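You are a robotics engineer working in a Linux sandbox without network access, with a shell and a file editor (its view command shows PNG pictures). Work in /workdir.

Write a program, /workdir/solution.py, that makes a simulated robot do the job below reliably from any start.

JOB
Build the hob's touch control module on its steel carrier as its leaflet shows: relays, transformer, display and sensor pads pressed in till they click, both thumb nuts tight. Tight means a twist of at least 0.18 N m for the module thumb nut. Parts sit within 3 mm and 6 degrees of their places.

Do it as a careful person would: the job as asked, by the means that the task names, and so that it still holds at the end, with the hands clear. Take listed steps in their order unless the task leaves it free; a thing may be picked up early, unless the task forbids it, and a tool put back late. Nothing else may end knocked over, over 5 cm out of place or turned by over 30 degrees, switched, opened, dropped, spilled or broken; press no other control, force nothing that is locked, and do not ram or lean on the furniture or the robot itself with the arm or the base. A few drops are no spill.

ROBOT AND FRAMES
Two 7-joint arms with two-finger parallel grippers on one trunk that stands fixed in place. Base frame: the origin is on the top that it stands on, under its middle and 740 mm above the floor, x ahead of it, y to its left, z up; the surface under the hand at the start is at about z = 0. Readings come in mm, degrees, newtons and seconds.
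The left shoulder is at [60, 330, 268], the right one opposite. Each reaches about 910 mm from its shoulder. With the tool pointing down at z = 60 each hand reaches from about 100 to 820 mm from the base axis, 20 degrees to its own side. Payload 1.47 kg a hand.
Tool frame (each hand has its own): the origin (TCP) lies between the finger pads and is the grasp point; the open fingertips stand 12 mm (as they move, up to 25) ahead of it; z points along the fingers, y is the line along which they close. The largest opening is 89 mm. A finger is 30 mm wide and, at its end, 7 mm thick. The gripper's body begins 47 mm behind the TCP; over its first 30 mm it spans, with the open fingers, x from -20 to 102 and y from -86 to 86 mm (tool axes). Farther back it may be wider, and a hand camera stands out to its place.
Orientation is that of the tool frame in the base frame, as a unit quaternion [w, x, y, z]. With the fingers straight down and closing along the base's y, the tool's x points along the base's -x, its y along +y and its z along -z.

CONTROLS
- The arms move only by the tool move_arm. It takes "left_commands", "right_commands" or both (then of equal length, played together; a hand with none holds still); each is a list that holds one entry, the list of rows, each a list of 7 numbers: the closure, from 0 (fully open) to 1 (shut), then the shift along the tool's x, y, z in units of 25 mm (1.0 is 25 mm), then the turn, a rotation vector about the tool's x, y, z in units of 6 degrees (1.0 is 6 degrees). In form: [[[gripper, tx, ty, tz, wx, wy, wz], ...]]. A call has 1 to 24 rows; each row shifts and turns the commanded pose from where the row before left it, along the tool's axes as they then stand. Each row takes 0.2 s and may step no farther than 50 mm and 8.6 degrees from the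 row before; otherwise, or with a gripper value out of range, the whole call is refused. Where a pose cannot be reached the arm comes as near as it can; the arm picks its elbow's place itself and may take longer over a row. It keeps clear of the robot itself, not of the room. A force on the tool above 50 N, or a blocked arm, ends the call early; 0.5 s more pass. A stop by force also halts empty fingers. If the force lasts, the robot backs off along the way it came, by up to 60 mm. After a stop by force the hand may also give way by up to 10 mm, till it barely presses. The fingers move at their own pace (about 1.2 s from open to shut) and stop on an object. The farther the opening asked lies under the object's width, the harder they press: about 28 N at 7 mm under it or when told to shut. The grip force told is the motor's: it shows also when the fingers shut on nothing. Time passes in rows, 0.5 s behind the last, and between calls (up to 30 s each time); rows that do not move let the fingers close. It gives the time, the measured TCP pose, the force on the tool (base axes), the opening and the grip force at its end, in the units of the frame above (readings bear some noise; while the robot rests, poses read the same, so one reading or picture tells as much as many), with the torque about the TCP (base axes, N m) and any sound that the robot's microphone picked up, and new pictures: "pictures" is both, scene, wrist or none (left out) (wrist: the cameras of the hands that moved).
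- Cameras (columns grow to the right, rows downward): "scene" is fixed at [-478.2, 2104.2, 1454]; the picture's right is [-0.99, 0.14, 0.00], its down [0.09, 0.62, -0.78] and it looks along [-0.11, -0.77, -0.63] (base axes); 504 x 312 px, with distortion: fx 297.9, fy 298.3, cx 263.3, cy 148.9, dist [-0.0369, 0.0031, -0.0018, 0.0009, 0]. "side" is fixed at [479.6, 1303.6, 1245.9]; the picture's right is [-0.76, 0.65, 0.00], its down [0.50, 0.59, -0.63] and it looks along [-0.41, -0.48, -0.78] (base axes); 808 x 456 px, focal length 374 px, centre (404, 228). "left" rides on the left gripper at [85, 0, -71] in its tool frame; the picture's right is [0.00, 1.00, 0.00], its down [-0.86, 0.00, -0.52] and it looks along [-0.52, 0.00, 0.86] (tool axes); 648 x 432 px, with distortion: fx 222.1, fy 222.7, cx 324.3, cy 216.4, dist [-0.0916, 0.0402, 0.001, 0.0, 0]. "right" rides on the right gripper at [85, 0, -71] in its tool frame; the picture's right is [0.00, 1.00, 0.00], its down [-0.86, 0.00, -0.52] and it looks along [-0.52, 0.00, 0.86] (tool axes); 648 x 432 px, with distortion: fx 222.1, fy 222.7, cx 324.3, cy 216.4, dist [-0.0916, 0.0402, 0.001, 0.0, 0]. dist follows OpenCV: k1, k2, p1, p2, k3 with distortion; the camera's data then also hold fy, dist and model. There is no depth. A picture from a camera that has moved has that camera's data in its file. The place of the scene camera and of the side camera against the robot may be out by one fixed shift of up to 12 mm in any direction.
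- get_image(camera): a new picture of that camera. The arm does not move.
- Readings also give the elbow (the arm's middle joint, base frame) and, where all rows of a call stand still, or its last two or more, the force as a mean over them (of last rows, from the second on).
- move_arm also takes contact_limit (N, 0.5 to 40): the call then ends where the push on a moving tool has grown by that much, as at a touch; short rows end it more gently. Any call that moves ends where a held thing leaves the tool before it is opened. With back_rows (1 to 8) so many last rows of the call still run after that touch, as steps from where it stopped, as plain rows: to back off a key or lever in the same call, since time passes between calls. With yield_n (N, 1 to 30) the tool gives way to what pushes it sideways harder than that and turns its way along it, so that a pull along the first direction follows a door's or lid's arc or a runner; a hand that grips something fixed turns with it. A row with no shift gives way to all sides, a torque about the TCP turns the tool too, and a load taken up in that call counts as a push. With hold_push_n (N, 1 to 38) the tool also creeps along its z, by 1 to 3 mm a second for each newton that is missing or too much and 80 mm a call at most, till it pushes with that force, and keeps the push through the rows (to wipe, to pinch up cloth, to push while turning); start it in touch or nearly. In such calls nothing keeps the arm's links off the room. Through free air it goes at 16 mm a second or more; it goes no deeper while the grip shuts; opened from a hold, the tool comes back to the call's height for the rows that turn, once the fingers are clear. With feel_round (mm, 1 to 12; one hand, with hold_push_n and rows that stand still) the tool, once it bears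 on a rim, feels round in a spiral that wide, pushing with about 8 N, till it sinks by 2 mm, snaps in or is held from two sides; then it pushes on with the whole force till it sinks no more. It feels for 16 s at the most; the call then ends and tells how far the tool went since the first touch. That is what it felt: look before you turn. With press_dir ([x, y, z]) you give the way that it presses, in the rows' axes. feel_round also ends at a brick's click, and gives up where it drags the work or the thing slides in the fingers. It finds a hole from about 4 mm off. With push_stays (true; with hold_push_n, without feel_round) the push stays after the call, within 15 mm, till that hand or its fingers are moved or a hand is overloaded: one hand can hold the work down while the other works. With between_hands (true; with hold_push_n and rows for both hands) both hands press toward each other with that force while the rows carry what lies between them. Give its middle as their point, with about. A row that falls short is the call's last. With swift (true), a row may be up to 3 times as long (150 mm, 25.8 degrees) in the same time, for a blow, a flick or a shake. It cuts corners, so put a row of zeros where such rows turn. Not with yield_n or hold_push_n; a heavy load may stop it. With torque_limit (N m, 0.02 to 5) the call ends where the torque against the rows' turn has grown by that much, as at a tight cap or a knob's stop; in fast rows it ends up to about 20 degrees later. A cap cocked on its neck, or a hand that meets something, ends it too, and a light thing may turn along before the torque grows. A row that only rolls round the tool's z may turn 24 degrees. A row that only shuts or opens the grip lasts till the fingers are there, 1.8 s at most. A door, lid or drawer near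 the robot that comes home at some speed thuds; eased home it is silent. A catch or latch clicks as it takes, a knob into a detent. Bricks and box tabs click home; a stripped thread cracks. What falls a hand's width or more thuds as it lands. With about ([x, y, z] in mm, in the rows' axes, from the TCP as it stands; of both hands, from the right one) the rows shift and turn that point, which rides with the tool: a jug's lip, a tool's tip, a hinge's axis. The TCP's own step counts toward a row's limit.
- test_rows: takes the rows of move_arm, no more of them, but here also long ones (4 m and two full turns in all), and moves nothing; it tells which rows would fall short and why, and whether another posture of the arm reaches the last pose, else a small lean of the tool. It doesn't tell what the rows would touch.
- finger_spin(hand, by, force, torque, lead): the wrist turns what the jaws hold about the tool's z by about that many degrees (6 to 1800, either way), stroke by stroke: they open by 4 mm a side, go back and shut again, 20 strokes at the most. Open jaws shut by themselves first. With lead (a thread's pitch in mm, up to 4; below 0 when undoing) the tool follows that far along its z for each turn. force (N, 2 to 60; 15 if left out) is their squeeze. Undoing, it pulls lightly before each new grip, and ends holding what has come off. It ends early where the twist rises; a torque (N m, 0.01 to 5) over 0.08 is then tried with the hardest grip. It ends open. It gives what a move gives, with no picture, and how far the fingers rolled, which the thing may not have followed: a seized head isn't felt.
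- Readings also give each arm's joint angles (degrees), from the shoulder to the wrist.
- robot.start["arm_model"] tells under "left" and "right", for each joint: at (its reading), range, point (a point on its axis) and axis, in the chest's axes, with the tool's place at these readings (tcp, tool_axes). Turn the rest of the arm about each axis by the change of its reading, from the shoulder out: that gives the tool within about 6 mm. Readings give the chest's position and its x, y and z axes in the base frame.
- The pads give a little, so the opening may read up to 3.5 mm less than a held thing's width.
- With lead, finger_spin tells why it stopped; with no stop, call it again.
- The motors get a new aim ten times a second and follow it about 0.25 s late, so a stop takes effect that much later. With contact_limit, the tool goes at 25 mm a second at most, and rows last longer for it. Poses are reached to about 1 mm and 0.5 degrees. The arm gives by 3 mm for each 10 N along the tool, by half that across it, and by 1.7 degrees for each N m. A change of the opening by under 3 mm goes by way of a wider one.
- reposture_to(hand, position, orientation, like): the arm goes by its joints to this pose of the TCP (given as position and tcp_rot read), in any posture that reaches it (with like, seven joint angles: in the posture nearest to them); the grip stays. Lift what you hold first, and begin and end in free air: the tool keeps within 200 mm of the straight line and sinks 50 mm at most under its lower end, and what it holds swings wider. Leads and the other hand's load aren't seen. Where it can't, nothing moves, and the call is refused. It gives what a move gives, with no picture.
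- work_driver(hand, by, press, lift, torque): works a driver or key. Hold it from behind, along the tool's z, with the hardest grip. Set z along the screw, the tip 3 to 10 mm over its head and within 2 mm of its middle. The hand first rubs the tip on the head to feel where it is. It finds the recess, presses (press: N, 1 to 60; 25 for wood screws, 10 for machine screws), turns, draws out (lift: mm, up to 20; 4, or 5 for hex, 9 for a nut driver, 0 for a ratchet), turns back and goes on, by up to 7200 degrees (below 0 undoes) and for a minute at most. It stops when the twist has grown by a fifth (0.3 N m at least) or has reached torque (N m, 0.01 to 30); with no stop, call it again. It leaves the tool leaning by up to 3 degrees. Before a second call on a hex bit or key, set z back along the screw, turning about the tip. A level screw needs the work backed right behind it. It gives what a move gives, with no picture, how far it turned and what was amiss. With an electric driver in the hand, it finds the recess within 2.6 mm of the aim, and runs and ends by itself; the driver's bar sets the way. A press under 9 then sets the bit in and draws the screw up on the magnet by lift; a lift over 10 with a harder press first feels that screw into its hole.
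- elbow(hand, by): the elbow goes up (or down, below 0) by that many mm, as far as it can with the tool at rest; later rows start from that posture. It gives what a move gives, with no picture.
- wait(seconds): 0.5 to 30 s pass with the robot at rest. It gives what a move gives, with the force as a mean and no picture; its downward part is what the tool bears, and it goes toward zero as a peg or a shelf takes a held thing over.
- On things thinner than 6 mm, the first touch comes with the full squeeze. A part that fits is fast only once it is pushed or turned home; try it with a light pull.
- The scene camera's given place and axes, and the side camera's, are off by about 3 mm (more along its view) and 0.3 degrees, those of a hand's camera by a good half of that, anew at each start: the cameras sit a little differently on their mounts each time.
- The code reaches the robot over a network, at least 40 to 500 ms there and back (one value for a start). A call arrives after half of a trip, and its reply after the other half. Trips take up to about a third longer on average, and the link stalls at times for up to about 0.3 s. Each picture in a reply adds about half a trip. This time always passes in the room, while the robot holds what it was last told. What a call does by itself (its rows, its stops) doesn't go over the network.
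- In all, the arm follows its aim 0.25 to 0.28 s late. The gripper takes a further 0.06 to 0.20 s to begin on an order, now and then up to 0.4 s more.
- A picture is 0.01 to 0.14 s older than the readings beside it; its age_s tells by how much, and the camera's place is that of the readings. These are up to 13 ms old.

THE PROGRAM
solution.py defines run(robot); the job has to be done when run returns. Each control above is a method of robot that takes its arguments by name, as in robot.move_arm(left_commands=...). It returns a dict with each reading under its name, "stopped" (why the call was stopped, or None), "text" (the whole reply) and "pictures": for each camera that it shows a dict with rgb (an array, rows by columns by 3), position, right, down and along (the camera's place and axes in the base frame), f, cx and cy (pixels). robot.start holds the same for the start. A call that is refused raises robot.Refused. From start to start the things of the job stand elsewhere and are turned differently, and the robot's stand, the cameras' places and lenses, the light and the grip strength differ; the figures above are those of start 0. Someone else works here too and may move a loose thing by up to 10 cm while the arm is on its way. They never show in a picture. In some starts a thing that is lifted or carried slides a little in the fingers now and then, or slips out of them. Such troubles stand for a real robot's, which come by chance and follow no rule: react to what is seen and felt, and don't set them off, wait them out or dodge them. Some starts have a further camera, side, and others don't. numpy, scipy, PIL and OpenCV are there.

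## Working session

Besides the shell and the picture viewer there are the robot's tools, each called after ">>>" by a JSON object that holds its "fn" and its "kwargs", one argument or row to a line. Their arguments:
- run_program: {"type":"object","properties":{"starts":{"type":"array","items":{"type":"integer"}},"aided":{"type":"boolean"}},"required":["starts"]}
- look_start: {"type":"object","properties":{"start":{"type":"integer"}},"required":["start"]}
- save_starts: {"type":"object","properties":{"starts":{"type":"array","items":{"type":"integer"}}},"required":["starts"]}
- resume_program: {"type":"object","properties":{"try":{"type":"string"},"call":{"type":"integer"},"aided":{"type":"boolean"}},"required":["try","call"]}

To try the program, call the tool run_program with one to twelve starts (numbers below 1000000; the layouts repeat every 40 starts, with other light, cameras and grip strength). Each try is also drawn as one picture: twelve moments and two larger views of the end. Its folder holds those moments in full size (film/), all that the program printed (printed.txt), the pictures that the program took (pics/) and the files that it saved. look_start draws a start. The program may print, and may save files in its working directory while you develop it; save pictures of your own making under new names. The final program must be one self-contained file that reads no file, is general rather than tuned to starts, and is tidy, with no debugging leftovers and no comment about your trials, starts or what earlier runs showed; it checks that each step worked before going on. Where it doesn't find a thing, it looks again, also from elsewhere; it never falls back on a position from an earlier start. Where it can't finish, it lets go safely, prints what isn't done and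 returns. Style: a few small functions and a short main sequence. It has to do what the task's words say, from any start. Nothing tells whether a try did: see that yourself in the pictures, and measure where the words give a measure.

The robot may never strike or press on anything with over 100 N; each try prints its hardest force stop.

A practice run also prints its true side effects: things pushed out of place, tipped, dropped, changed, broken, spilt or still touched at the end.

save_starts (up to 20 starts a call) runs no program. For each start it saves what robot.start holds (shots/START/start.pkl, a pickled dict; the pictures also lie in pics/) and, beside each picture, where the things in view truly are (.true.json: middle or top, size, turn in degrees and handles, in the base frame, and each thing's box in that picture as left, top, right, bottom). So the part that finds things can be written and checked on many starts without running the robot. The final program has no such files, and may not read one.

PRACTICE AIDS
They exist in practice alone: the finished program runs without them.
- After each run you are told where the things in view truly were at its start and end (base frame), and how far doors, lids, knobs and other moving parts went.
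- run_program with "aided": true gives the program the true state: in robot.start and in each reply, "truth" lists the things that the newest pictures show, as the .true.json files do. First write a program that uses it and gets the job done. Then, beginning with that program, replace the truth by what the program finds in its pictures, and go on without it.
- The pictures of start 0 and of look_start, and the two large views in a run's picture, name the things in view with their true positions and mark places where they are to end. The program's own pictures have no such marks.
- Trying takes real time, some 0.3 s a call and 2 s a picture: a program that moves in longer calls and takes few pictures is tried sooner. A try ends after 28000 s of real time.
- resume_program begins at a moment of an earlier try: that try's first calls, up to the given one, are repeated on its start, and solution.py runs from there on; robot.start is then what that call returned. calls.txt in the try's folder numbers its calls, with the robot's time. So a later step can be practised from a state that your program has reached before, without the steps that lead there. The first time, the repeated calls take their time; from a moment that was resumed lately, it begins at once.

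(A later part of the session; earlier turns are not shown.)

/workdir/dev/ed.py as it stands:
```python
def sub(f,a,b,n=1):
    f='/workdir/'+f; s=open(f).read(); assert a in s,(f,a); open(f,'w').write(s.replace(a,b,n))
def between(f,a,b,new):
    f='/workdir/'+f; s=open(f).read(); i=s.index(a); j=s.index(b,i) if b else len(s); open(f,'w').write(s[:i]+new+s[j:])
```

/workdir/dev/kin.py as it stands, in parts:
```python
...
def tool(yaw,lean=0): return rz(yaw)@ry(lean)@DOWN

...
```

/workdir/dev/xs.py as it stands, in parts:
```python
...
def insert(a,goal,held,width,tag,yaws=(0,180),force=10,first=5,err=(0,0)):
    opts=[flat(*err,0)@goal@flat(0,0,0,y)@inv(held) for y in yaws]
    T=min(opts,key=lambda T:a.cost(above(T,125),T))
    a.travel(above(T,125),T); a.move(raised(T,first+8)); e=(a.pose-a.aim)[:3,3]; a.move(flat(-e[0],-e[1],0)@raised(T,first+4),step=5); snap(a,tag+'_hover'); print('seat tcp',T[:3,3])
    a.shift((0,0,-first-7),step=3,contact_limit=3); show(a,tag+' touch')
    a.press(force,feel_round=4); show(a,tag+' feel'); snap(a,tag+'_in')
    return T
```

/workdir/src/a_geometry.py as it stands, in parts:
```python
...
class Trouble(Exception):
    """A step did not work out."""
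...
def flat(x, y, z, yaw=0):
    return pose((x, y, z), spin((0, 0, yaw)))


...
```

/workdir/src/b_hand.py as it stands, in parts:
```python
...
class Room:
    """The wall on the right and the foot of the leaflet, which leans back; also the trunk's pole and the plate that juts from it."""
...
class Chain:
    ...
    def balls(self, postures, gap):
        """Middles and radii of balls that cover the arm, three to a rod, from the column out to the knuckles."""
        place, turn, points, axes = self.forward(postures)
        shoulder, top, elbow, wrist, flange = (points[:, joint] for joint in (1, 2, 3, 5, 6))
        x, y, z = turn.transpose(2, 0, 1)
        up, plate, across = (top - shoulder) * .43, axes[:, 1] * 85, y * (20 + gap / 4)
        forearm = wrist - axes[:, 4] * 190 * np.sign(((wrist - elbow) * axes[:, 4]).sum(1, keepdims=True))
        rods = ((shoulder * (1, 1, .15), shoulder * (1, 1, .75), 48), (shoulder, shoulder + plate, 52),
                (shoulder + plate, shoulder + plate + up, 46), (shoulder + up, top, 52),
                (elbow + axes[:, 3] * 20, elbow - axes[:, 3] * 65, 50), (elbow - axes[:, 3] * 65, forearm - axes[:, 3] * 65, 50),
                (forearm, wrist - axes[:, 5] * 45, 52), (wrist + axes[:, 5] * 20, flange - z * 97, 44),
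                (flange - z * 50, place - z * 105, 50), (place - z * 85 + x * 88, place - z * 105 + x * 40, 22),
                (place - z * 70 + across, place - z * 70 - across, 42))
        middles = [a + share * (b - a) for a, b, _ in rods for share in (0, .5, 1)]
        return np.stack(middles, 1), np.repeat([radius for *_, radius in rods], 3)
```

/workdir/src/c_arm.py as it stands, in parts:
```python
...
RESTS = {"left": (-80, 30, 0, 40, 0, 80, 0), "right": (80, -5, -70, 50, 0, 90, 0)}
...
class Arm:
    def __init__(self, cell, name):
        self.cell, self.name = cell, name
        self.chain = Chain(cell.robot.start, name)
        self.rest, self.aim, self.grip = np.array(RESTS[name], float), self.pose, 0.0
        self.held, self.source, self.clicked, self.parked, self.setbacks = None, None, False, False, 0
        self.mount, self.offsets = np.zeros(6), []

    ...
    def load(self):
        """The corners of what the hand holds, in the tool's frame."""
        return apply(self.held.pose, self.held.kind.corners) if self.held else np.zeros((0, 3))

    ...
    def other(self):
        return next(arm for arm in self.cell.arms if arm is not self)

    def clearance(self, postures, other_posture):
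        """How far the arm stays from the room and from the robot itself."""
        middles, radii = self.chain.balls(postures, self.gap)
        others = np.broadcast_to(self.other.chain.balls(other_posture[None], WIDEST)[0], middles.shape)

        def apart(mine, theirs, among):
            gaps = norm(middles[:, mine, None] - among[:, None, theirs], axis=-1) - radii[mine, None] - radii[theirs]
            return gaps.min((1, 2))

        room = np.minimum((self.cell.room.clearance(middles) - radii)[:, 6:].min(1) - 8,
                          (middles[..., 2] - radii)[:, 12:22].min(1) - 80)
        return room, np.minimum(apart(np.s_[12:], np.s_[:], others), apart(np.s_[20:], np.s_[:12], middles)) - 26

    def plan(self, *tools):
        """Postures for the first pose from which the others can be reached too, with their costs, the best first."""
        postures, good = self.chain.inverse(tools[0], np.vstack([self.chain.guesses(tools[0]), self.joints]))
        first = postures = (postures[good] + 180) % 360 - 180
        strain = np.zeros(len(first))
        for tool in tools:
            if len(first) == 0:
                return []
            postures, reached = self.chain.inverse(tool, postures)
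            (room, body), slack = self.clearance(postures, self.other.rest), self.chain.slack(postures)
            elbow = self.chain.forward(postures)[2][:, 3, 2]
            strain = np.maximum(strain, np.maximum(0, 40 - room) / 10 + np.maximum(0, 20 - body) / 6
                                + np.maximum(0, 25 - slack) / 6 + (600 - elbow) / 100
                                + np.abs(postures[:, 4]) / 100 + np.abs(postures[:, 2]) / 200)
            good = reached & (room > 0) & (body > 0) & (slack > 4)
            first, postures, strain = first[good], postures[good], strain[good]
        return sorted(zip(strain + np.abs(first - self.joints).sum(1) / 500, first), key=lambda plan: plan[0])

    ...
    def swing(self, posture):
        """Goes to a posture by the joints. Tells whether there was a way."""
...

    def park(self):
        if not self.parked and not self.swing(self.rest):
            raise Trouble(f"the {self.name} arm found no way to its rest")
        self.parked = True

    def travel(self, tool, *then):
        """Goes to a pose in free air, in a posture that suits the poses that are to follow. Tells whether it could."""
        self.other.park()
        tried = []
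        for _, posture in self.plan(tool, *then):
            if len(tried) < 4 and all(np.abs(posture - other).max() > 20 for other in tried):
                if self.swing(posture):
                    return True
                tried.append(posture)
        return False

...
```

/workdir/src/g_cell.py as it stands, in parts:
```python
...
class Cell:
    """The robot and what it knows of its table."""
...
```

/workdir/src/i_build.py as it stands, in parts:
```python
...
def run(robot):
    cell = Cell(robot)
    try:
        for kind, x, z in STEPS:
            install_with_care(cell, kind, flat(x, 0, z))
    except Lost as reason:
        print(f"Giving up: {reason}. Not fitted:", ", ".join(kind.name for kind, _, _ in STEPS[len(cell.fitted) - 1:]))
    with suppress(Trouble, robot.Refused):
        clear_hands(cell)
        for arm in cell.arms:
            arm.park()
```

```bash
cd /workdir/dev; python - <<'EOF'
from ed import *
sub('src/b_hand.py','(shoulder, shoulder + plate, 52),','(shoulder - plate * .65, shoulder + plate, 52),')
sub('src/c_arm.py','''        self.rest, self.aim, self.grip = np.array(RESTS[name], float), self.pose, 0.0
''','''        self.rest, self.aim, self.grip = np.array(RESTS[name], float), self.pose, 0.0
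''')
sub('src/c_arm.py','''    def clearance(self, postures, other_posture):''','''    def rest_from(self, tool):
        """A posture out of the way. Where the other hand is to come near, the shoulder turns its narrow side to it."""
        x, y = (tool[:3, 3] - self.chain.base)[:2]
        if np.hypot(x, y) > 260:
            return self.rest
        rest = np.array(RESTS[self.name], float)
        more = np.clip(100 - np.degrees(np.arctan2(y * np.sign(rest[0]), x)), 0, 60) // 20 * 20 * np.sign(rest[0])
        return rest + (more, 0, -more, 0, 0, 0, 0)

    def clearance(self, postures, other_posture):''')
sub('src/c_arm.py','self.clearance(postures, self.other.rest)','self.clearance(postures, self.other.rest_from(tools[-1]))')
sub('src/c_arm.py','''    def park(self):
        if not self.parked and not self.swing(self.rest):
            raise Trouble(f"the {self.name} arm found no way to its rest")
        self.parked = True
''','''    def park(self, rest):
        if not (self.parked and (rest == self.rest).all() or self.swing(rest)):
            raise Trouble(f"the {self.name} arm found no way to its rest")
        self.parked, self.rest = True, rest
''')
sub('src/c_arm.py','''        self.other.park()
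''','''        self.other.park(self.other.rest_from([tool, *then][-1]))
''')
sub('src/i_build.py','arm.park()','arm.park(arm.rest)')
sub('src/c_arm.py','np.clip(100 - np.degrees','np.clip(110 - np.degrees')
EOF
cat > /tmp/ref3.py <<'EOF'
import sys,re; sys.path.insert(0,'/workdir/dev')
from x import *
class R: Refused=Exception
r=R(); r.start=pickle.load(open('/workdir/shots/0/start.pkl','rb')); c=Cell(r); c.room=Room(-480,428)
for a in c.arms:
    c.reply[a.name+'_finger_gap']=89
    for b in (0,25,45,65,90,120):
        s=np.sign(RESTS[a.name][0]); q=a.rest_from(flat(*(a.chain.base+160*np.array([np.cos(np.radians(b)),s*np.sin(np.radians(b)),0]))))
        print(a.name,b,q,np.ravel(a.clearance(q[None],a.other.rest)).round())
out=[]
for f in sorted(glob.glob('/workdir/runs/03[29]_start*/log.txt')):
    seen=set()
    for l in open(f):
        m=re.search(r'refused reposture_to (.*) (left|right) from \[(.*?)\] to \[(.*?)\] \[(.*?)\] \[(.*?)\]',l)
        if not m: continue
        a=c.arms[m[2]=='right']; q0,q1,p=(np.array(m[k].split(),float) for k in (3,4,5)); c.reply[a.name+'_finger_gap']=30
        if (key:=tuple(np.round(p/10))) in seen: continue
        seen.add(key); way=np.linspace(q0,q1,12); body=a.clearance(way,a.other.rest)[1]
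        if body.min()>3: out.append(f"{f.split('/')[3]} {m[2]} {q0.astype(int).tolist()} {q1.astype(int).tolist()} {p.astype(int).tolist()} {body[[0,-1]].round()} {body.min():.0f}")
        else: out.append('')
print(len(out),sum(map(bool,out))); print('\n'.join(o for o in out if o))
EOF
python /tmp/ref3.py | cut -c1-150
```

```text
left 0 [-140.   30.   60.   40.    0.   80.    0.] [188. 251.]
left 25 [-140.   30.   60.   40.    0.   80.    0.] [188. 251.]
left 45 [-140.   30.   60.   40.    0.   80.    0.] [188. 251.]
left 65 [-120.   30.   40.   40.    0.   80.    0.] [207. 251.]
left 90 [-100.   30.   20.   40.    0.   80.    0.] [234. 251.]
left 120 [-80.  30.   0.  40.   0.  80.   0.] [263. 251.]
right 0 [ 140.   -5. -130.   50.    0.   90.    0.] [  4. 258.]
right 25 [ 140.   -5. -130.   50.    0.   90.    0.] [  4. 258.]
right 45 [ 140.   -5. -130.   50.    0.   90.    0.] [  4. 258.]
right 65 [ 120.   -5. -110.   50.    0.   90.    0.] [ 15. 258.]
right 90 [100.  -5. -90.  50.   0.  90.   0.] [ 10. 258.]
right 120 [ 80.  -5. -70.  50.   0.  90.   0.] [ 10. 258.]
78 43
032_start18 right [-41, -12, 78, 134, 12, 52, 32] [-23, 16, 85, 132, -21, 48, 18] [274, 48, 128] [147. 154.] 147
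032_start2 right [58, 32, -86, 127, 38, 57, 130] [11, -10, -40, 112, 55, 64, 80] [573, -448, 425] [198. 256.] 198
032_start28 right [109, 36, -113, 153, 11, 86, 144] [129, -21, -120, 126, 11, 79, -143] [368, -199, 128] [ 15. 178.] 15
032_start28 right [113, 8, -110, 138, 13, 82, -9] [-3, -9, -2, 118, 24, 65, -102] [528, -290, 306] [133. 256.] 133
032_start28 right [113, 8, -110, 138, 13, 82, -9] [4, -19, -25, 134, 16, 122, -88] [212, -314, 305] [133.  82.] 78
032_start28 right [113, 8, -110, 138, 13, 82, -9] [25, 10, -24, 116, 17, 76, -102] [464, -262, 157] [133. 261.] 133
032_start28 right [113, 8, -110, 138, 13, 82, -9] [24, 5, -26, 124, 19, 87, -99] [384, -265, 166] [133. 207.] 133
032_start3 right [-84, 34, 94, 133, -41, 57, -65] [-37, -18, 77, 131, 12, 45, 53] [416, -36, 184] [148. 156.] 148
032_start3 right [-84, 34, 94, 133, -41, 57, -65] [-49, -10, 81, 124, 11, 52, 42] [456, -65, 206] [148. 174.] 148
032_start3 right [-50, 25, 82, 128, -32, 53, -68] [-36, -9, 75, 135, 8, 57, 25] [352, -89, 129] [164. 148.] 148
032_start3 right [-50, 25, 82, 128, -32, 53, -68] [-39, -6, 78, 132, 4, 55, 14] [377, -73, 143] [164. 157.] 157
032_start3 right [20, -33, -68, 152, -12, 86, -148] [32, 11, -22, 127, -30, 76, 146] [416, -388, 127] [ 13. 226.] 13
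032_start35 right [-17, -18, 92, 147, -10, 86, 154] [58, -12, 0, 145, -1, 67, -1] [209, -93, 128] [ 22. 188.] 22
032_start35 right [-54, 32, 91, 131, -40, 56, -134] [-26, -29, 58, 131, -4, 31, -67] [504, -71, 329] [153. 174.] 153
032_start35 right [-23, -72, -52, 169, -40, 83, -113] [68, 23, -89, 119, 36, 105, 4] [385, -300, 213] [ 21. 171.] 17
032_start38 left [-51, -16, 100, 119, -69, 43, -15] [-58, 34, 95, 136, -43, 55, -22] [402, 105, 120] [223. 153.] 153
032_start38 left [60, -2, -83, 118, -22, 59, -24] [72, 29, -101, 87, -7, 63, 25] [592, 521, 524] [185. 273.] 185
032_start4 right [-78, -37, -68, 153, -14, 87, -146] [-22, -17, -62, 144, -21, 84, -8] [39, -549, 128] [ 7. 96.] 7
032_start4 right [-78, -37, -68, 153, -14, 87, -146] [14, -4, -56, 139, -24, 80, 78] [202, -567, 132] [  7. 124.] 7
032_start4 right [-78, -37, -68, 153, -14, 87, -146] [101, -18, -68, 131, -31, 133, 35] [249, -365, 300] [ 7. 48.] 7
032_start4 right [-78, -37, -68, 153, -14, 87, -146] [-43, -4, -75, 141, -14, 112, -7] [-46, -411, 202] [ 7. 15.] 7
039_start25 left [-57, 43, 107, 145, -48, 62, -6] [-30, -10, 72, 109, 14, 31, -44] [491, -108, 415] [110. 182.] 110
039_start3 right [-50, 26, 82, 128, -32, 53, -68] [-24, -34, 77, 141, 41, 57, 115] [278, -15, 129] [164. 105.] 105
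039_start3 right [-50, 26, 82, 128, -32, 53, -68] [-36, -6, 79, 134, 6, 55, 28] [347, -62, 130] [164. 149.] 149
039_start31 left [-3, 1, 83, 126, -15, 49, -109] [14, -83, 52, 171, 52, 89, 108] [140, 149, 129] [71. 15.] 15
039_start31 right [85, 18, -10, 109, 7, 57, 109] [31, 19, 41, 110, -23, 43, -63] [273, 211, 185] [28. 14.] 9
039_start32 left [-36, -12, 70, 138, 20, 40, 14] [-13, 20, 92, 114, 3, 22, -24] [219, -273, 370] [175.  53.] 53
039_start32 left [-36, -12, 70, 138, 20, 40, 14] [-37, 22, 96, 134, -36, 38, -15] [320, -71, 163] [175. 167.] 167
039_start37 right [-41, -21, 110, 104, 22, 58, 140] [17, 1, 56, 104, 10, 56, 58] [192, 216, 345] [18. 83.] 18
039_start37 right [-41, -21, 110, 104, 22, 58, 140] [20, 2, 54, 104, 9, 56, 54] [195, 218, 342] [18. 74.] 18
039_start37 right [-41, -21, 110, 104, 22, 58, 140] [5, 3, 71, 104, 2, 57, 63] [196, 212, 339] [18. 72.] 18
039_start37 right [-41, -21, 110, 104, 22, 58, 140] [34, 3, 38, 103, 17, 56, 48] [193, 222, 334] [18. 77.] 18
039_start37 right [-41, -21, 110, 104, 22, 58, 140] [-3, 7, 81, 103, -5, 59, 68] [199, 205, 335] [18. 75.] 18
039_start37 right [-41, -21, 110, 104, 22, 58, 140] [-2, 8, 80, 103, -6, 59, 64] [203, 207, 334] [18. 74.] 18
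039_start37 right [-41, -21, 110, 104, 22, 58, 140] [-3, 25, 57, 115, -26, 54, -70] [396, 56, 129] [ 18. 202.] 18
039_start37 right [-41, -21, 110, 104, 22, 58, 140] [-21, 3, 82, 110, -4, 56, 30] [332, 133, 295] [ 18. 160.] 18
039_start37 right [92, 26, -20, 101, 12, 56, 138] [-18, -11, 84, 106, 17, 60, 142] [218, 185, 324] [12. 95.] 12
039_start37 right [92, 26, -20, 101, 12, 56, 138] [-26, -9, 93, 98, 20, 52, 142] [227, 245, 410] [ 12. 118.] 12
039_start37 right [-30, -18, 100, 106, 22, 56, 144] [12, 5, 64, 104, 1, 55, 61] [194, 217, 325] [34. 66.] 34
039_start37 right [-30, -18, 100, 106, 22, 56, 144] [4, 9, 75, 104, -6, 58, 66] [196, 211, 319] [34. 57.] 34
039_start37 right [-30, -18, 100, 106, 22, 56, 144] [-16, 4, 77, 111, -3, 54, 30] [327, 138, 286] [ 34. 156.] 34
039_start37 right [-42, -20, 112, 105, 20, 57, 140] [-21, 4, 83, 110, -5, 56, 29] [331, 135, 295] [ 17. 154.] 17
039_start7 left [-75, -50, 2, 168, 21, 72, 111] [-97, -81, 55, 172, 54, 86, 11] [201, 472, 117] [56.  7.] 7
```

```bash
cd /workdir; wc -l src/*.py; cat src/c_arm.py
```

```text
   89 src/a_geometry.py
  129 src/b_hand.py
  229 src/c_arm.py
  218 src/d_view.py
  132 src/e_kinds.py
  170 src/f_find.py
  193 src/g_cell.py
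  185 src/h_grip.py
  144 src/i_build.py
 1489 total
# ---------------------------------------------------------------- moving an arm

TRAVEL_HEIGHT = 92
RESTS = {"left": (-80, 30, 0, 40, 0, 80, 0), "right": (80, -5, -70, 50, 0, 90, 0)}


def backed(tool, rise):
    """The pose drawn back by that height: in the plane of the fingers, and toward the side to which the hand leans."""
    way = UP - .6 * tool[:3, 2] * (1, 1, 0)
    way -= tool[:3, 1] * (way @ tool[:3, 1])
    return pose(rise * way / way[2]) @ tool


def above(tool, gap, load=()):
    """The pose drawn back till the hand and its load are at the height of travel."""
    lowest = apply(tool, [*hand_points(round(gap), 100), *load])[:, 2].min()
    return backed(tool, max(0, TRAVEL_HEIGHT + 6 - lowest))


class Arm:
    def __init__(self, cell, name):
        self.cell, self.name = cell, name
        self.chain = Chain(cell.robot.start, name)
        self.rest, self.aim, self.grip = np.array(RESTS[name], float), self.pose, 0.0
        self.held, self.source, self.clicked, self.parked, self.setbacks = None, None, False, False, 0
        self.mount, self.offsets = np.zeros(6), []

    def read(self, key):
        return np.array(self.cell.reply[f"{self.name}_{key}"], float)

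    @property
    def pose(self):
        return pose(self.read("position"), Rotation.from_quat(np.roll(self.read("tcp_rot"), -1)).as_matrix())

    @property
    def joints(self):
        return self.read("joint angles")

    @property
    def gap(self):
        return float(self.read("finger_gap"))

    @property
    def load(self):
        """The corners of what the hand holds, in the tool's frame."""
        return apply(self.held.pose, self.held.kind.corners) if self.held else np.zeros((0, 3))

    @property
    def extent(self):
        return np.vstack([self.load, (0, 0, fingertip(self.gap))])

    @property
    def other(self):
        return next(arm for arm in self.cell.arms if arm is not self)

    def rest_from(self, tool):
        """A posture out of the way. Where the other hand is to come near, the shoulder turns its narrow side to it."""
        x, y = (tool[:3, 3] - self.chain.base)[:2]
        if np.hypot(x, y) > 260:
            return self.rest
        rest = np.array(RESTS[self.name], float)
        more = np.clip(110 - np.degrees(np.arctan2(y * np.sign(rest[0]), x)), 0, 60) // 20 * 20 * np.sign(rest[0])
        return rest + (more, 0, -more, 0, 0, 0, 0)

    def clearance(self, postures, other_posture):
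        """How far the arm stays from the room and from the robot itself."""
        middles, radii = self.chain.balls(postures, self.gap)
        others = np.broadcast_to(self.other.chain.balls(other_posture[None], WIDEST)[0], middles.shape)

        def apart(mine, theirs, among):
            gaps = norm(middles[:, mine, None] - among[:, None, theirs], axis=-1) - radii[mine, None] - radii[theirs]
            return gaps.min((1, 2))

        room = np.minimum((self.cell.room.clearance(middles) - radii)[:, 6:].min(1) - 8,
                          (middles[..., 2] - radii)[:, 12:22].min(1) - 80)
        return room, np.minimum(apart(np.s_[12:], np.s_[:], others), apart(np.s_[20:], np.s_[:12], middles)) - 26

    def plan(self, *tools):
        """Postures for the first pose from which the others can be reached too, with their costs, the best first."""
        postures, good = self.chain.inverse(tools[0], np.vstack([self.chain.guesses(tools[0]), self.joints]))
        first = postures = (postures[good] + 180) % 360 - 180
        strain = np.zeros(len(first))
        for tool in tools:
            if len(first) == 0:
                return []
            postures, reached = self.chain.inverse(tool, postures)
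            (room, body), slack = self.clearance(postures, self.other.rest_from(tools[-1])), self.chain.slack(postures)
            elbow = self.chain.forward(postures)[2][:, 3, 2]
            strain = np.maximum(strain, np.maximum(0, 40 - room) / 10 + np.maximum(0, 20 - body) / 6
                                + np.maximum(0, 25 - slack) / 6 + (600 - elbow) / 100
                                + np.abs(postures[:, 4]) / 100 + np.abs(postures[:, 2]) / 200)
            good = reached & (room > 0) & (body > 0) & (slack > 4)
            first, postures, strain = first[good], postures[good], strain[good]
        return sorted(zip(strain + np.abs(first - self.joints).sum(1) / 500, first), key=lambda plan: plan[0])

    def cost(self, *tools):
        return min((cost for cost, _ in self.plan(*tools)), default=np.inf)

    def margins(self, postures):
        """By how much the arm, the hand and its load keep clear of everything, each with its margin taken off."""
        place, turn = self.chain.forward(postures)[:2]
        hand = place[:, None] + np.vstack([hand_points(round(self.gap), 100), self.load]) @ turn.transpose(0, 2, 1)
        room, body = self.clearance(postures, self.other.joints)
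        return np.stack([room - 10, body - 4, self.cell.room.clearance(hand).min(1) - 20,
                         hand[..., 2].min(1) - TRAVEL_HEIGHT], 1)

    def ways(self, end):
        """Series of postures that lead to the given one through free air, the direct one first."""
        start, chance = self.joints, np.random.default_rng(0)
        least = np.minimum(self.margins(np.array([start, end])).min(0) - 2, 0)
        for spread in np.linspace(0, 40, 300):
            between = start + (end - start) * chance.uniform(.2, .8) + chance.normal(size=7) * spread
            way = [start, between, end] if spread else [start, end]
            postures = np.vstack([np.linspace(a, b, 25) for a, b in zip(way, way[1:])])
            if self.chain.slack(between[None])[0] > 3 and all(
                    (self.margins(some) >= least).all() for some in (postures[4::8], postures)):
                yield way

    def legs(self, start, end):
        """Cuts a move of the joints into legs on which the tool keeps near the straight line."""
        places = self.chain.forward(np.linspace(start, end, 15))[0]
        bulge = norm(places - np.linspace(places[0], places[-1], 15), axis=1).max()
        if bulge < 130 and places[:, 2].min() > min(places[0, 2], places[-1, 2]) - 30:
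            return [end]
        return self.legs(start, (start + end) / 2) + self.legs((start + end) / 2, end)

    def reposture(self, posture):
        place, turn = (values[0] for values in self.chain.forward(posture[None])[:2])
        self.cell.reply = self.cell.robot.reposture_to(
            hand=self.name, position=place.tolist(), like=posture.tolist(),
            orientation=np.roll(Rotation.from_matrix(turn).as_quat(), 1).tolist())
        self.aim, self.parked = self.pose if self.cell.reply["stopped"] else pose(place, turn), False
        if self.cell.reply["stopped"]:
            raise Trouble(f"the {self.name} arm was stopped on its way")

    def swing(self, posture):
        """Goes to a posture by the joints. Tells whether there was a way."""
        for attempt in range(2):
            way = next(islice(self.ways(posture), attempt, None), None)
            try:
                for start, end in zip(way or (), (way or ())[1:]):
                    for leg in self.legs(start, end):
                        self.reposture(leg)
                return way is not None
            except self.cell.robot.Refused:
                continue
        return False

    def park(self, rest):
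        if not (self.parked and (rest == self.rest).all() or self.swing(rest)):
            raise Trouble(f"the {self.name} arm found no way to its rest")
        self.parked, self.rest = True, rest

    def travel(self, tool, *then):
        """Goes to a pose in free air, in a posture that suits the poses that are to follow. Tells whether it could."""
        self.other.park(self.other.rest_from([tool, *then][-1]))
        tried = []
        for _, posture in self.plan(tool, *then):
            if len(tried) < 4 and all(np.abs(posture - other).max() > 20 for other in tried):
                if self.swing(posture):
                    return True
                tried.append(posture)
        return False

    def approach(self, tool, *then):
        """Goes to free air above a pose. Tells whether it could, and the pose is in reach from there."""
        if not self.travel(above(tool, self.gap, self.load), tool, *then):
            return False
        return "every row is in reach" in self.cell.robot.test_rows(**self.commands(self.rows(tool, 30)))["text"]

    def commands(self, rows):
        return {f"{self.name}_commands": [[[self.grip, *map(float, row)] for row in rows]]}

    def rows(self, tool, step):
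        """Rows that lead straight to a pose."""
        shift, twist = tool[:3, 3] - self.aim[:3, 3], spin_vector(self.aim[:3, :3].T @ tool[:3, :3])
        count = min(int(max(norm(shift) / step, norm(twist) / 8)) + 1, 23)
        return [np.r_[(self.aim[:3, :3] @ spin(twist * row / count)).T @ shift / 25, twist / 6] / count
                for row in range(count)] + [np.zeros(6)]

    def play(self, rows, **options):
        reply = self.cell.reply = self.cell.robot.move_arm(**self.commands(rows), **options)
        self.clicked |= "heard: snap" in reply["text"]
        if reply["stopped"] or "hold_push_n" in options:
            self.aim = self.pose
        return reply

    def move(self, tool, step=30, **options):
        """Goes straight to a pose. Tells whether it got there without a stop."""
        rows, self.aim = self.rows(tool, step), tool
        return not self.play(rows, **options)["stopped"]

    def lower(self, by, limit):
        """Goes straight down till it touches something. Tells whether it went all the way."""
        return self.move(raised(self.aim, -by), 4, contact_limit=limit)

    def settle(self, tool):
        """Goes to a pose nearby, and makes up for what the arm then lacks."""
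        for _ in range(4):
            if np.abs(apply(tool, self.extent) - apply(self.pose, self.extent))[:, :2].max() < .35:
                return
            if not self.move(tool @ inv(self.pose) @ self.aim, 6, contact_limit=8):
                raise Trouble(f"the {self.name} hand met something")

    def jaws(self, gap):
        self.grip = float(np.clip(1 - gap / WIDEST, 0, 1))
        self.play([np.zeros(6)])

    def press(self, force, **options):
        self.play(np.zeros((4, 6)), hold_push_n=force, **options)

    def lift(self):
        """Goes straight up, till the hand and its load are above everything on the table."""
        tool = above(self.aim, self.gap, self.load)
        return tool[2, 3] < self.aim[2, 3] + 2 or self.move(tool)

    def view(self):
        """The picture that came with the last reply."""
        picture = self.cell.reply["pictures"][self.name]
        given = pose(picture["position"], np.stack([picture[axis] for axis in ("right", "down", "along")], 1))
        given[:3, :3] = Rotation.from_matrix(given[:3, :3]).as_matrix()
        self.offsets.append((given @ inv(CAMERA) - self.pose)[:3, 3])
        return View(picture, pose(-np.mean(self.offsets, 0)) @ given @ inv(CAMERA), self.gap, self.mount)

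    def look(self):
        self.play([np.zeros(6)], pictures="wrist")
        return self.view()
```

```bash
cd /workdir; cat src/h_grip.py
```

```text
# ---------------------------------------------------------------- taking things up and standing them upright

OPENING, HOVER, UPRIGHT = 11, 34, 4
LEANS = (0, -6, -12, -20, -35, 10, 25, 35, 45, 52, 60)


def grip_pose(kind, yaw, lean, offset, depth):
    """The tool's pose in a part's frame. The middle of its waist lies that far aside and that deep between the fingers."""
    return pose((0, 0, np.mean(kind.waist)), pointing_down(yaw, lean)) @ pose((-offset, 0, depth - fingertip(kind.widths[yaw])))


class Clearance:
    """Tells how well the open hand fits among the things on the table."""

    def __init__(self, cell, without):
        self.room, self.tight, self.wide = cell.room, cell.relief(2, without), cell.relief(7, without)

    def cost(self, tool, width):
        if self.tight.clearance(apply(tool, hand_points(width + OPENING, 15))) < 0:
            return np.inf
        hand = apply(tool, hand_points(width + OPENING, 4))
        way = np.vstack([apply(backed(tool, rise), hand_points(width + OPENING, 15)) for rise in (0, 30, 60, 90)])
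        if self.tight.clearance(hand) < .5 or self.room.clearance(way).min() < 8:
            return np.inf
        return 2.0 * (self.wide.clearance(hand) < 0)


def seat_poses(cell, arm, kind, seat, grip, width):
    """Ways to bring a part held so to its seat, the best first: (cost, the tool's poses through a stroke that turns it)."""
    clearance, options = Clearance(cell, None), []
    for stroke in (90, 60, 45, 30) if kind is NUT else (0,):
        for turn in kind.turns:
            tools = [cell.origin @ seat @ flat(0, 0, 0, turn - roll) @ grip for roll in np.unique(np.linspace(0, stroke, 4))]
            cost = max(clearance.cost(tool, width) for tool in tools) + 3 * (kind is RELAY and turn > 0) - stroke / 10
            if cost < np.inf and (reach := arm.cost(raised(tools[0], 60), *tools)) < np.inf:
                options.append((cost + reach, tools))
        if options:
            break
    return sorted(options, key=lambda option: option[0])


def take_for_seat(cell, part, seat, hold):
    """Takes a part so that it can be fitted. Gives the arm, or None if there is no such grip."""
    kind, clearance, options, seating = part.kind, Clearance(cell, part), [], {}
    for (yaw, width), arm in product(kind.widths.items(), cell.arms):
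        grip, key = grip_pose(kind, yaw, 0, *hold), (arm, 0 if kind.is_round else yaw)
        cost = clearance.cost(part.pose @ grip, width) + 2 * (width != kind.widths[0])
        if cost < np.inf and key not in seating:
            seating[key] = min((extra for extra, _ in seat_poses(cell, arm, kind, seat, grip, width)), default=np.inf)
        if cost + seating.get(key, 0) < np.inf:
            cost += seating[key] + arm.cost(backed(part.pose @ grip, 80), part.pose @ grip) + arm.parked + 3 * arm.setbacks
            options.append((cost, arm, grip, width))
    for cost, arm, grip, width in sorted(options, key=lambda option: option[0])[:6]:
        if cost < np.inf and take(cell, arm, part, grip, width):
            return arm
    return None


def take(cell, arm, part, grip, width):
    """Picks a part up, after a last look at it. Tells whether the arm could get there."""
    arm.jaws(width + OPENING)
    if not arm.approach(part.pose @ grip):
        return False
    if not arm.move(backed(part.pose @ grip, HOVER), 25, contact_limit=10):
        raise Trouble(f"something stands in the way to the {part.kind.name}")
    yaw_slack = 0 if part.kind.is_round and tilt_of(part.pose) < UPRIGHT else 3
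    part.pose, share = fit([arm.look()], part.pose, part.kind.outlines, (2, 2, 0, 0, 0, yaw_slack), blockers=cell.neighbours(part))
    if share < .35:
        raise Trouble(f"the {part.kind.name} is no longer where it was")
    tool = part.pose @ grip
    cell.untouched = [place for place in cell.untouched if norm(place - part.middle) > 15]
    arm.settle(backed(tool, HOVER))
    if not arm.move(tool @ inv(backed(tool, HOVER)) @ arm.aim, 5, contact_limit=5) and arm.pose[2, 3] > tool[2, 3] + 2:
        raise Trouble(f"the fingers met something at the {part.kind.name}")
    arm.jaws(0)
    if not width - 5 < arm.gap < width + 3:
        raise Trouble(f"the {part.kind.name} was missed")
    view, place = arm.look(), inv(arm.pose) @ part.pose
    place = pose((0, -apply(place, part.kind.middle)[1], 0)) @ place
    place = fit([view], view.tool @ place, part.kind.outlines, (1.5, 1.5, 0, 0, 0, yaw_slack), blockers=cell.neighbours(part))[0]
    arm.held, arm.source = Thing(part.kind, inv(view.tool) @ place), arm.pose
    cell.forget(part)
    if not (arm.move(backed(arm.aim, HOVER), 12) and arm.lift()):
        raise Trouble(f"the {part.kind.name} did not come up")
    return True


def let_go(arm):
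    """Opens the hand, draws it up, and gives what it held."""
    thing = Thing(arm.held.kind, arm.pose @ arm.held.pose)
    arm.jaws(arm.gap + OPENING)
    arm.held = None
    arm.move(backed(arm.aim, HOVER), 15)
    arm.lift()
    return thing


def set_down(cell, arm, tool):
    """Lays down what the hand holds, from above that pose."""
    if not arm.move(raised(tool, 12), 25, contact_limit=8):
        raise Trouble(f"there is no room for the {arm.held.kind.name}")
    arm.lower(15, 2)
    thing = let_go(arm)
    if thing.kind in BOARDS:
        cell.plates[thing.kind] = thing
    else:
        cell.parts.append(thing)
    return thing


def handlings(part):
    """Ways to grip a part and to lay it down nearer to upright: (cost, grip, width, the tool's pose at the origin)."""
    kind = part.kind
    waist = np.outer(np.linspace(*kind.waist, 21), UP)
    for twin, (yaw, width) in product(kind.twins[:1] if kind.mark else kind.twins, kind.widths.items()):
        frame = part.turned(twin).pose
        ahead, aside, up = spin((0, 0, -yaw)) @ frame[2, :3]
        shifts = (0, -12, 12) if kind is DISPLAY and width < 20 else (0,)
        for lean, shift, offset, depth in product(LEANS, shifts, (0, -5, 5, -10, 10), (6, 4, 2.5, 0)):
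            relative = (np.degrees(np.arctan2(ahead, up)) + lean + 90) % 360 - 90
            grip = grip_pose(kind, yaw, relative, offset, depth)
            across, _, along = apply(inv(grip), waist).T
            held = ((np.abs(across) < 14) & (along < fingertip(width) - 1.9)).mean() * np.ptp(kind.waist)
            grip = pose((shift, 0, 0)) @ grip
            for most, goal in product((60, 68, 76), (-90, 0, 90, 180, 270)):
                release = np.clip(relative - goal, min(lean, -20), most)
                rest = abs(relative - goal - release)
                if abs(aside) < .5 and held > 1.5 and rest < (14 if kind is SPACER else 24) and (most == 60 or release > most - 8):
                    tool = pose(turn=pointing_down(0, release))
                    corners = apply(tool @ inv(grip), kind.corners)
                    drop = max(0, corners[:, 2].min() - apply(tool, hand_points(width + OPENING, 100))[:, 2].min())
                    if drop < 3:
                        cost = (rest / 6 + 9 - 9 * np.cos(np.radians(goal)) + abs(lean) / 25 + 15 / held + 4 / (depth + 1) + abs(offset) / 8
                                + abs(shift) / 8 + abs(aside) * 5 + drop)
                        yield cost, inv(part.pose) @ frame @ grip, width, pose(
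                            (*-corners.mean(0)[:2], drop - corners[:, 2].min())) @ tool


def free_places(cell, arm, tool, width, without):
    """The tool's pose, taken to level places on the table with room all round; the handiest first."""
    relief, options = cell.relief(9, without), []
    spots = chart((170, cell.room.wall + 130), (cell.room.front - 70, 260), 0, 20).reshape(-1, 3)
    around = relief.under(spots[:, None] + np.vstack([drum(size, 0) for size in (0, 25, 50, 70)]))
    spots[:, 2] = around[:, 0]
    good = (np.ptp(around, axis=1) == 0) & (around[:, 0] <= MAT_TOP)
    good &= np.min([norm(spots - each.chain.base, axis=1) for each in cell.arms], 0) > 205
    hand = apply(tool, hand_points(width + OPENING, 8))
    for spot, yaw in np.random.default_rng(0).permutation(np.array([*product(np.flatnonzero(good), ALL_ROUND)]).reshape(-1, 2)):
        frame = flat(*spots[spot], yaw)
        points = apply(frame, hand)
        if relief.clearance(points) > -.5 and cell.room.clearance(points).min() > 20:
            options.append((arm.cost(backed(frame @ tool, 95), frame @ tool), frame @ tool))
            if len(options) > 150 or sum(cost < np.inf for cost, _ in options) > 11:
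                break
    return [tool for cost, tool in sorted(options, key=lambda option: option[0]) if cost < np.inf]


def reachable_handlings(cell, part):
    """The handlings for which there is room and reach, three at most for each way of holding the hand."""
    def crowding(grip):
        return max(0, *(130 - norm(((part.pose @ grip)[:3, 3] - arm.chain.base)[:2]) for arm in cell.arms)) / 4

    clearance, tried = Clearance(cell, part), Counter()
    for cost, grip, width, release in sorted(handlings(part), key=lambda handling: handling[0] + crowding(handling[1])):
        tool = part.pose @ grip
        way = tuple(np.round(tool[:3, :3].ravel(), 2))
        if tried[way] < 3 and (extra := clearance.cost(tool, width)) < np.inf:
            tried[way] += 1
            for arm in cell.arms:
                if (reach := arm.cost(backed(tool, 90), tool)) < np.inf:
                    yield cost + crowding(grip) + extra + reach / 2, arm, grip, width, release


def stand_in_the_open(cell, part):
    """Moves a part to a free place and turns it upright, or at least nearer to it. Gives the part; None if it cannot."""
    options = reachable_handlings(cell, part)
    for _ in range(4):
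        for _, arm, grip, width, release in sorted(islice(options, 8), key=lambda option: option[0])[:5]:
            places = free_places(cell, arm, release, width, part)
            if places and take(cell, arm, part, grip, width):
                for tool in places:
                    if arm.approach(tool):
                        return set_down(cell, arm, tool)
                raise Trouble(f"no free place for the {part.kind.name} is in reach")
    return None
```

```bash
cd /workdir; cat src/i_build.py
```

```text
# ---------------------------------------------------------------- building the module

STEPS = [(POWER_BOARD, 0, 24), *((RELAY, x, 27) for x in RELAY_PLACES), (TRANSFORMER, 60, 27),
         *((SPACER, x, 27) for x in STUDS), (TOUCH_BOARD, 0, 57), *((NUT, x, 60) for x in STUDS),
         (DISPLAY, 18, 61), *((PAD, x, 60) for x in PAD_PLACES)]
TWIST = .25


def fetch(cell, kind, seat):
    """Gets a part of that kind into a hand, upright. Gives the arm."""
    part = cell.find_board(kind) if kind in BOARDS else cell.find_part(kind)
    for _ in range(6):
        for hold in kind.holds:
            if (kind in BOARDS or tilt_of(part.pose) < UPRIGHT) and (arm := take_for_seat(cell, part, seat, hold)):
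                return arm
        moved = kind not in BOARDS and stand_in_the_open(cell, part)
        if not moved:
            raise Trouble(f"there is no way to grip the {kind.name}")
        part = cell.examine(moved.middle)
        if not part or part.kind is not kind:
            raise Trouble(f"the {kind.name} did not stay where it was laid")
    raise Trouble(f"the {kind.name} will not stand upright")


def check_hold(arm, view):
    """Follows the part where it has slid along the fingers, and makes sure that it is still held."""
    kind, slack = arm.held.kind, (2, 0, 2, 0, 2, 0) if arm.held.kind in BOARDS else (0, 0, 3, 0, 0, 0)
    fits = [fit([view], raised(view.tool @ arm.held.pose, -slide), kind.outlines, slack, axes=view.tool[:3, :3])
            for slide in (0, 3, 6)]
    frame, share = max(fits, key=lambda result: result[1])
    arm.held.pose = inv(view.tool) @ frame
    if share < .3 or arm.gap < 5:
        raise Trouble(f"the {kind.name} is no longer held as it was")


def line_up(cell, arm, seat):
    """Brings the held part to just above whatever takes it in.

    Gives the tool's pose at the seat, the height of that rim, and how far the hand can roll there.
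    """
    kind = arm.held.kind
    options = seat_poses(cell, arm, kind, seat, inv(arm.held.pose), round(arm.gap))
    tools = next((tools for _, tools in options if arm.approach(*tools)), None)
    if tools is None:
        raise Trouble(f"the seat of the {kind.name} is out of reach")
    tool, stroke = tools[0], round(angle_between(tools[0][:3, 0], tools[-1][:3, 0]))
    rim = -Relief(cell.module, 2).clearance(apply(cell.origin @ seat, skin(kind.corners * (1, 1, 0), 3)))
    seat, views = inv(cell.origin) @ tool @ arm.held.pose, []
    for height in (rim + 30, rim + 7):
        if not arm.move(raised(tool, height), 25, contact_limit=8):
            raise Trouble(f"something stands in the way of the {kind.name}")
        views.append(arm.look())
        check_hold(arm, views[-1])
        if kind not in BOARDS and not cell.align(views, [Thing(kind, view.tool @ arm.held.pose) for view in views]):
            raise Trouble("the module is not where it was")
        tool = cell.origin @ seat @ inv(arm.held.pose)
    arm.settle(raised(tool, rim + 4))
    return tool, rim, stroke


def push_home(arm, tool, rim):
    """Lowers the part into its seat, feels for the way in where it sticks, and presses it till it clicks or bears."""
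    def short():
        return arm.pose[2, 3] - tool[2, 3]

    kind, arm.clicked = arm.held.kind, False
    arm.lower(short() + 2, 3)
    if short() > rim - 1.5 and kind is not PAD and not arm.clicked:
        arm.press(10 if kind in CLICKING else 6, feel_round=4)
    if kind in CLICKING:
        for force in (6, 9, 12, 16, 22):
            if not arm.clicked and (short() < 2 or force < 12):
                arm.press(force)
        return arm.clicked
    for limit in (5, 8, 12):
        if short() > (7.5 if kind is NUT else .5) and short() < rim - 1.5:
            arm.lower(short() + 2, limit)
    return short() < (9 if kind is NUT else 2) and arm.gap > kind.widths[0] - 6


def tighten(cell, arm, tool, stroke):
    """Spins the nut down, stroke by stroke, till it is tight. Tells whether it is, and on the board."""
    start = arm.pose
    for _ in range(4000 // stroke):
        cell.reply = cell.robot.finger_spin(hand=arm.name, by=stroke, force=15, torque=TWIST, lead=1)
        arm.aim, stop = arm.pose, cell.reply["stopped"] or ""
        arm.grip = 1 - (NUT.widths[0] + OPENING) / WIDEST
        if stop:
            return "torque asked for" in stop and arm.pose[2, 3] < tool[2, 3] + 2.5
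        arm.move(raised(start, arm.pose[2, 3] - start[2, 3]))
    return False


def install(cell, kind, seat):
    if kind in BOARDS and not cell.align(cell.look_round(cell.module[0].middle)):
        raise Trouble("the module is not where it was")
    arm = fetch(cell, kind, seat)
    arm.setbacks += 1
    tool, rim, stroke = line_up(cell, arm, seat)
    if not push_home(arm, tool, rim):
        raise Trouble(f"the {kind.name} did not go in")
    fast = kind is not NUT or tighten(cell, arm, tool, stroke)
    let_go(arm)
    if not fast:
        raise Lost("a thumb nut does not run down tight")
    cell.fitted.append((kind, seat))
    arm.setbacks = arm.other.setbacks = 0


def clear_hands(cell):
    """Lays what a hand still holds back where it was taken, and raises the hands."""
    for arm in cell.arms:
        if arm.held and arm.gap < 5:
            arm.held = None
        if not arm.held and not arm.parked:
            arm.jaws(arm.gap + 4)
        arm.lift()
        if arm.held and arm.approach(arm.source):
            set_down(cell, arm, arm.source)


def install_with_care(cell, kind, seat):
    for attempt in range(6):
        try:
            clear_hands(cell)
            if attempt or RACK not in cell.plates:
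                cell.survey()
            return install(cell, kind, seat)
        except (Trouble, cell.robot.Refused) as trouble:
            print(f"Trying again: {trouble}.")
    raise Lost(f"the {kind.name} could not be fitted")


def run(robot):
    cell = Cell(robot)
    try:
        for kind, x, z in STEPS:
            install_with_care(cell, kind, flat(x, 0, z))
    except Lost as reason:
        print(f"Giving up: {reason}. Not fitted:", ", ".join(kind.name for kind, _, _ in STEPS[len(cell.fitted) - 1:]))
    with suppress(Trouble, robot.Refused):
        clear_hands(cell)
        for arm in cell.arms:
            arm.park(arm.rest)
```

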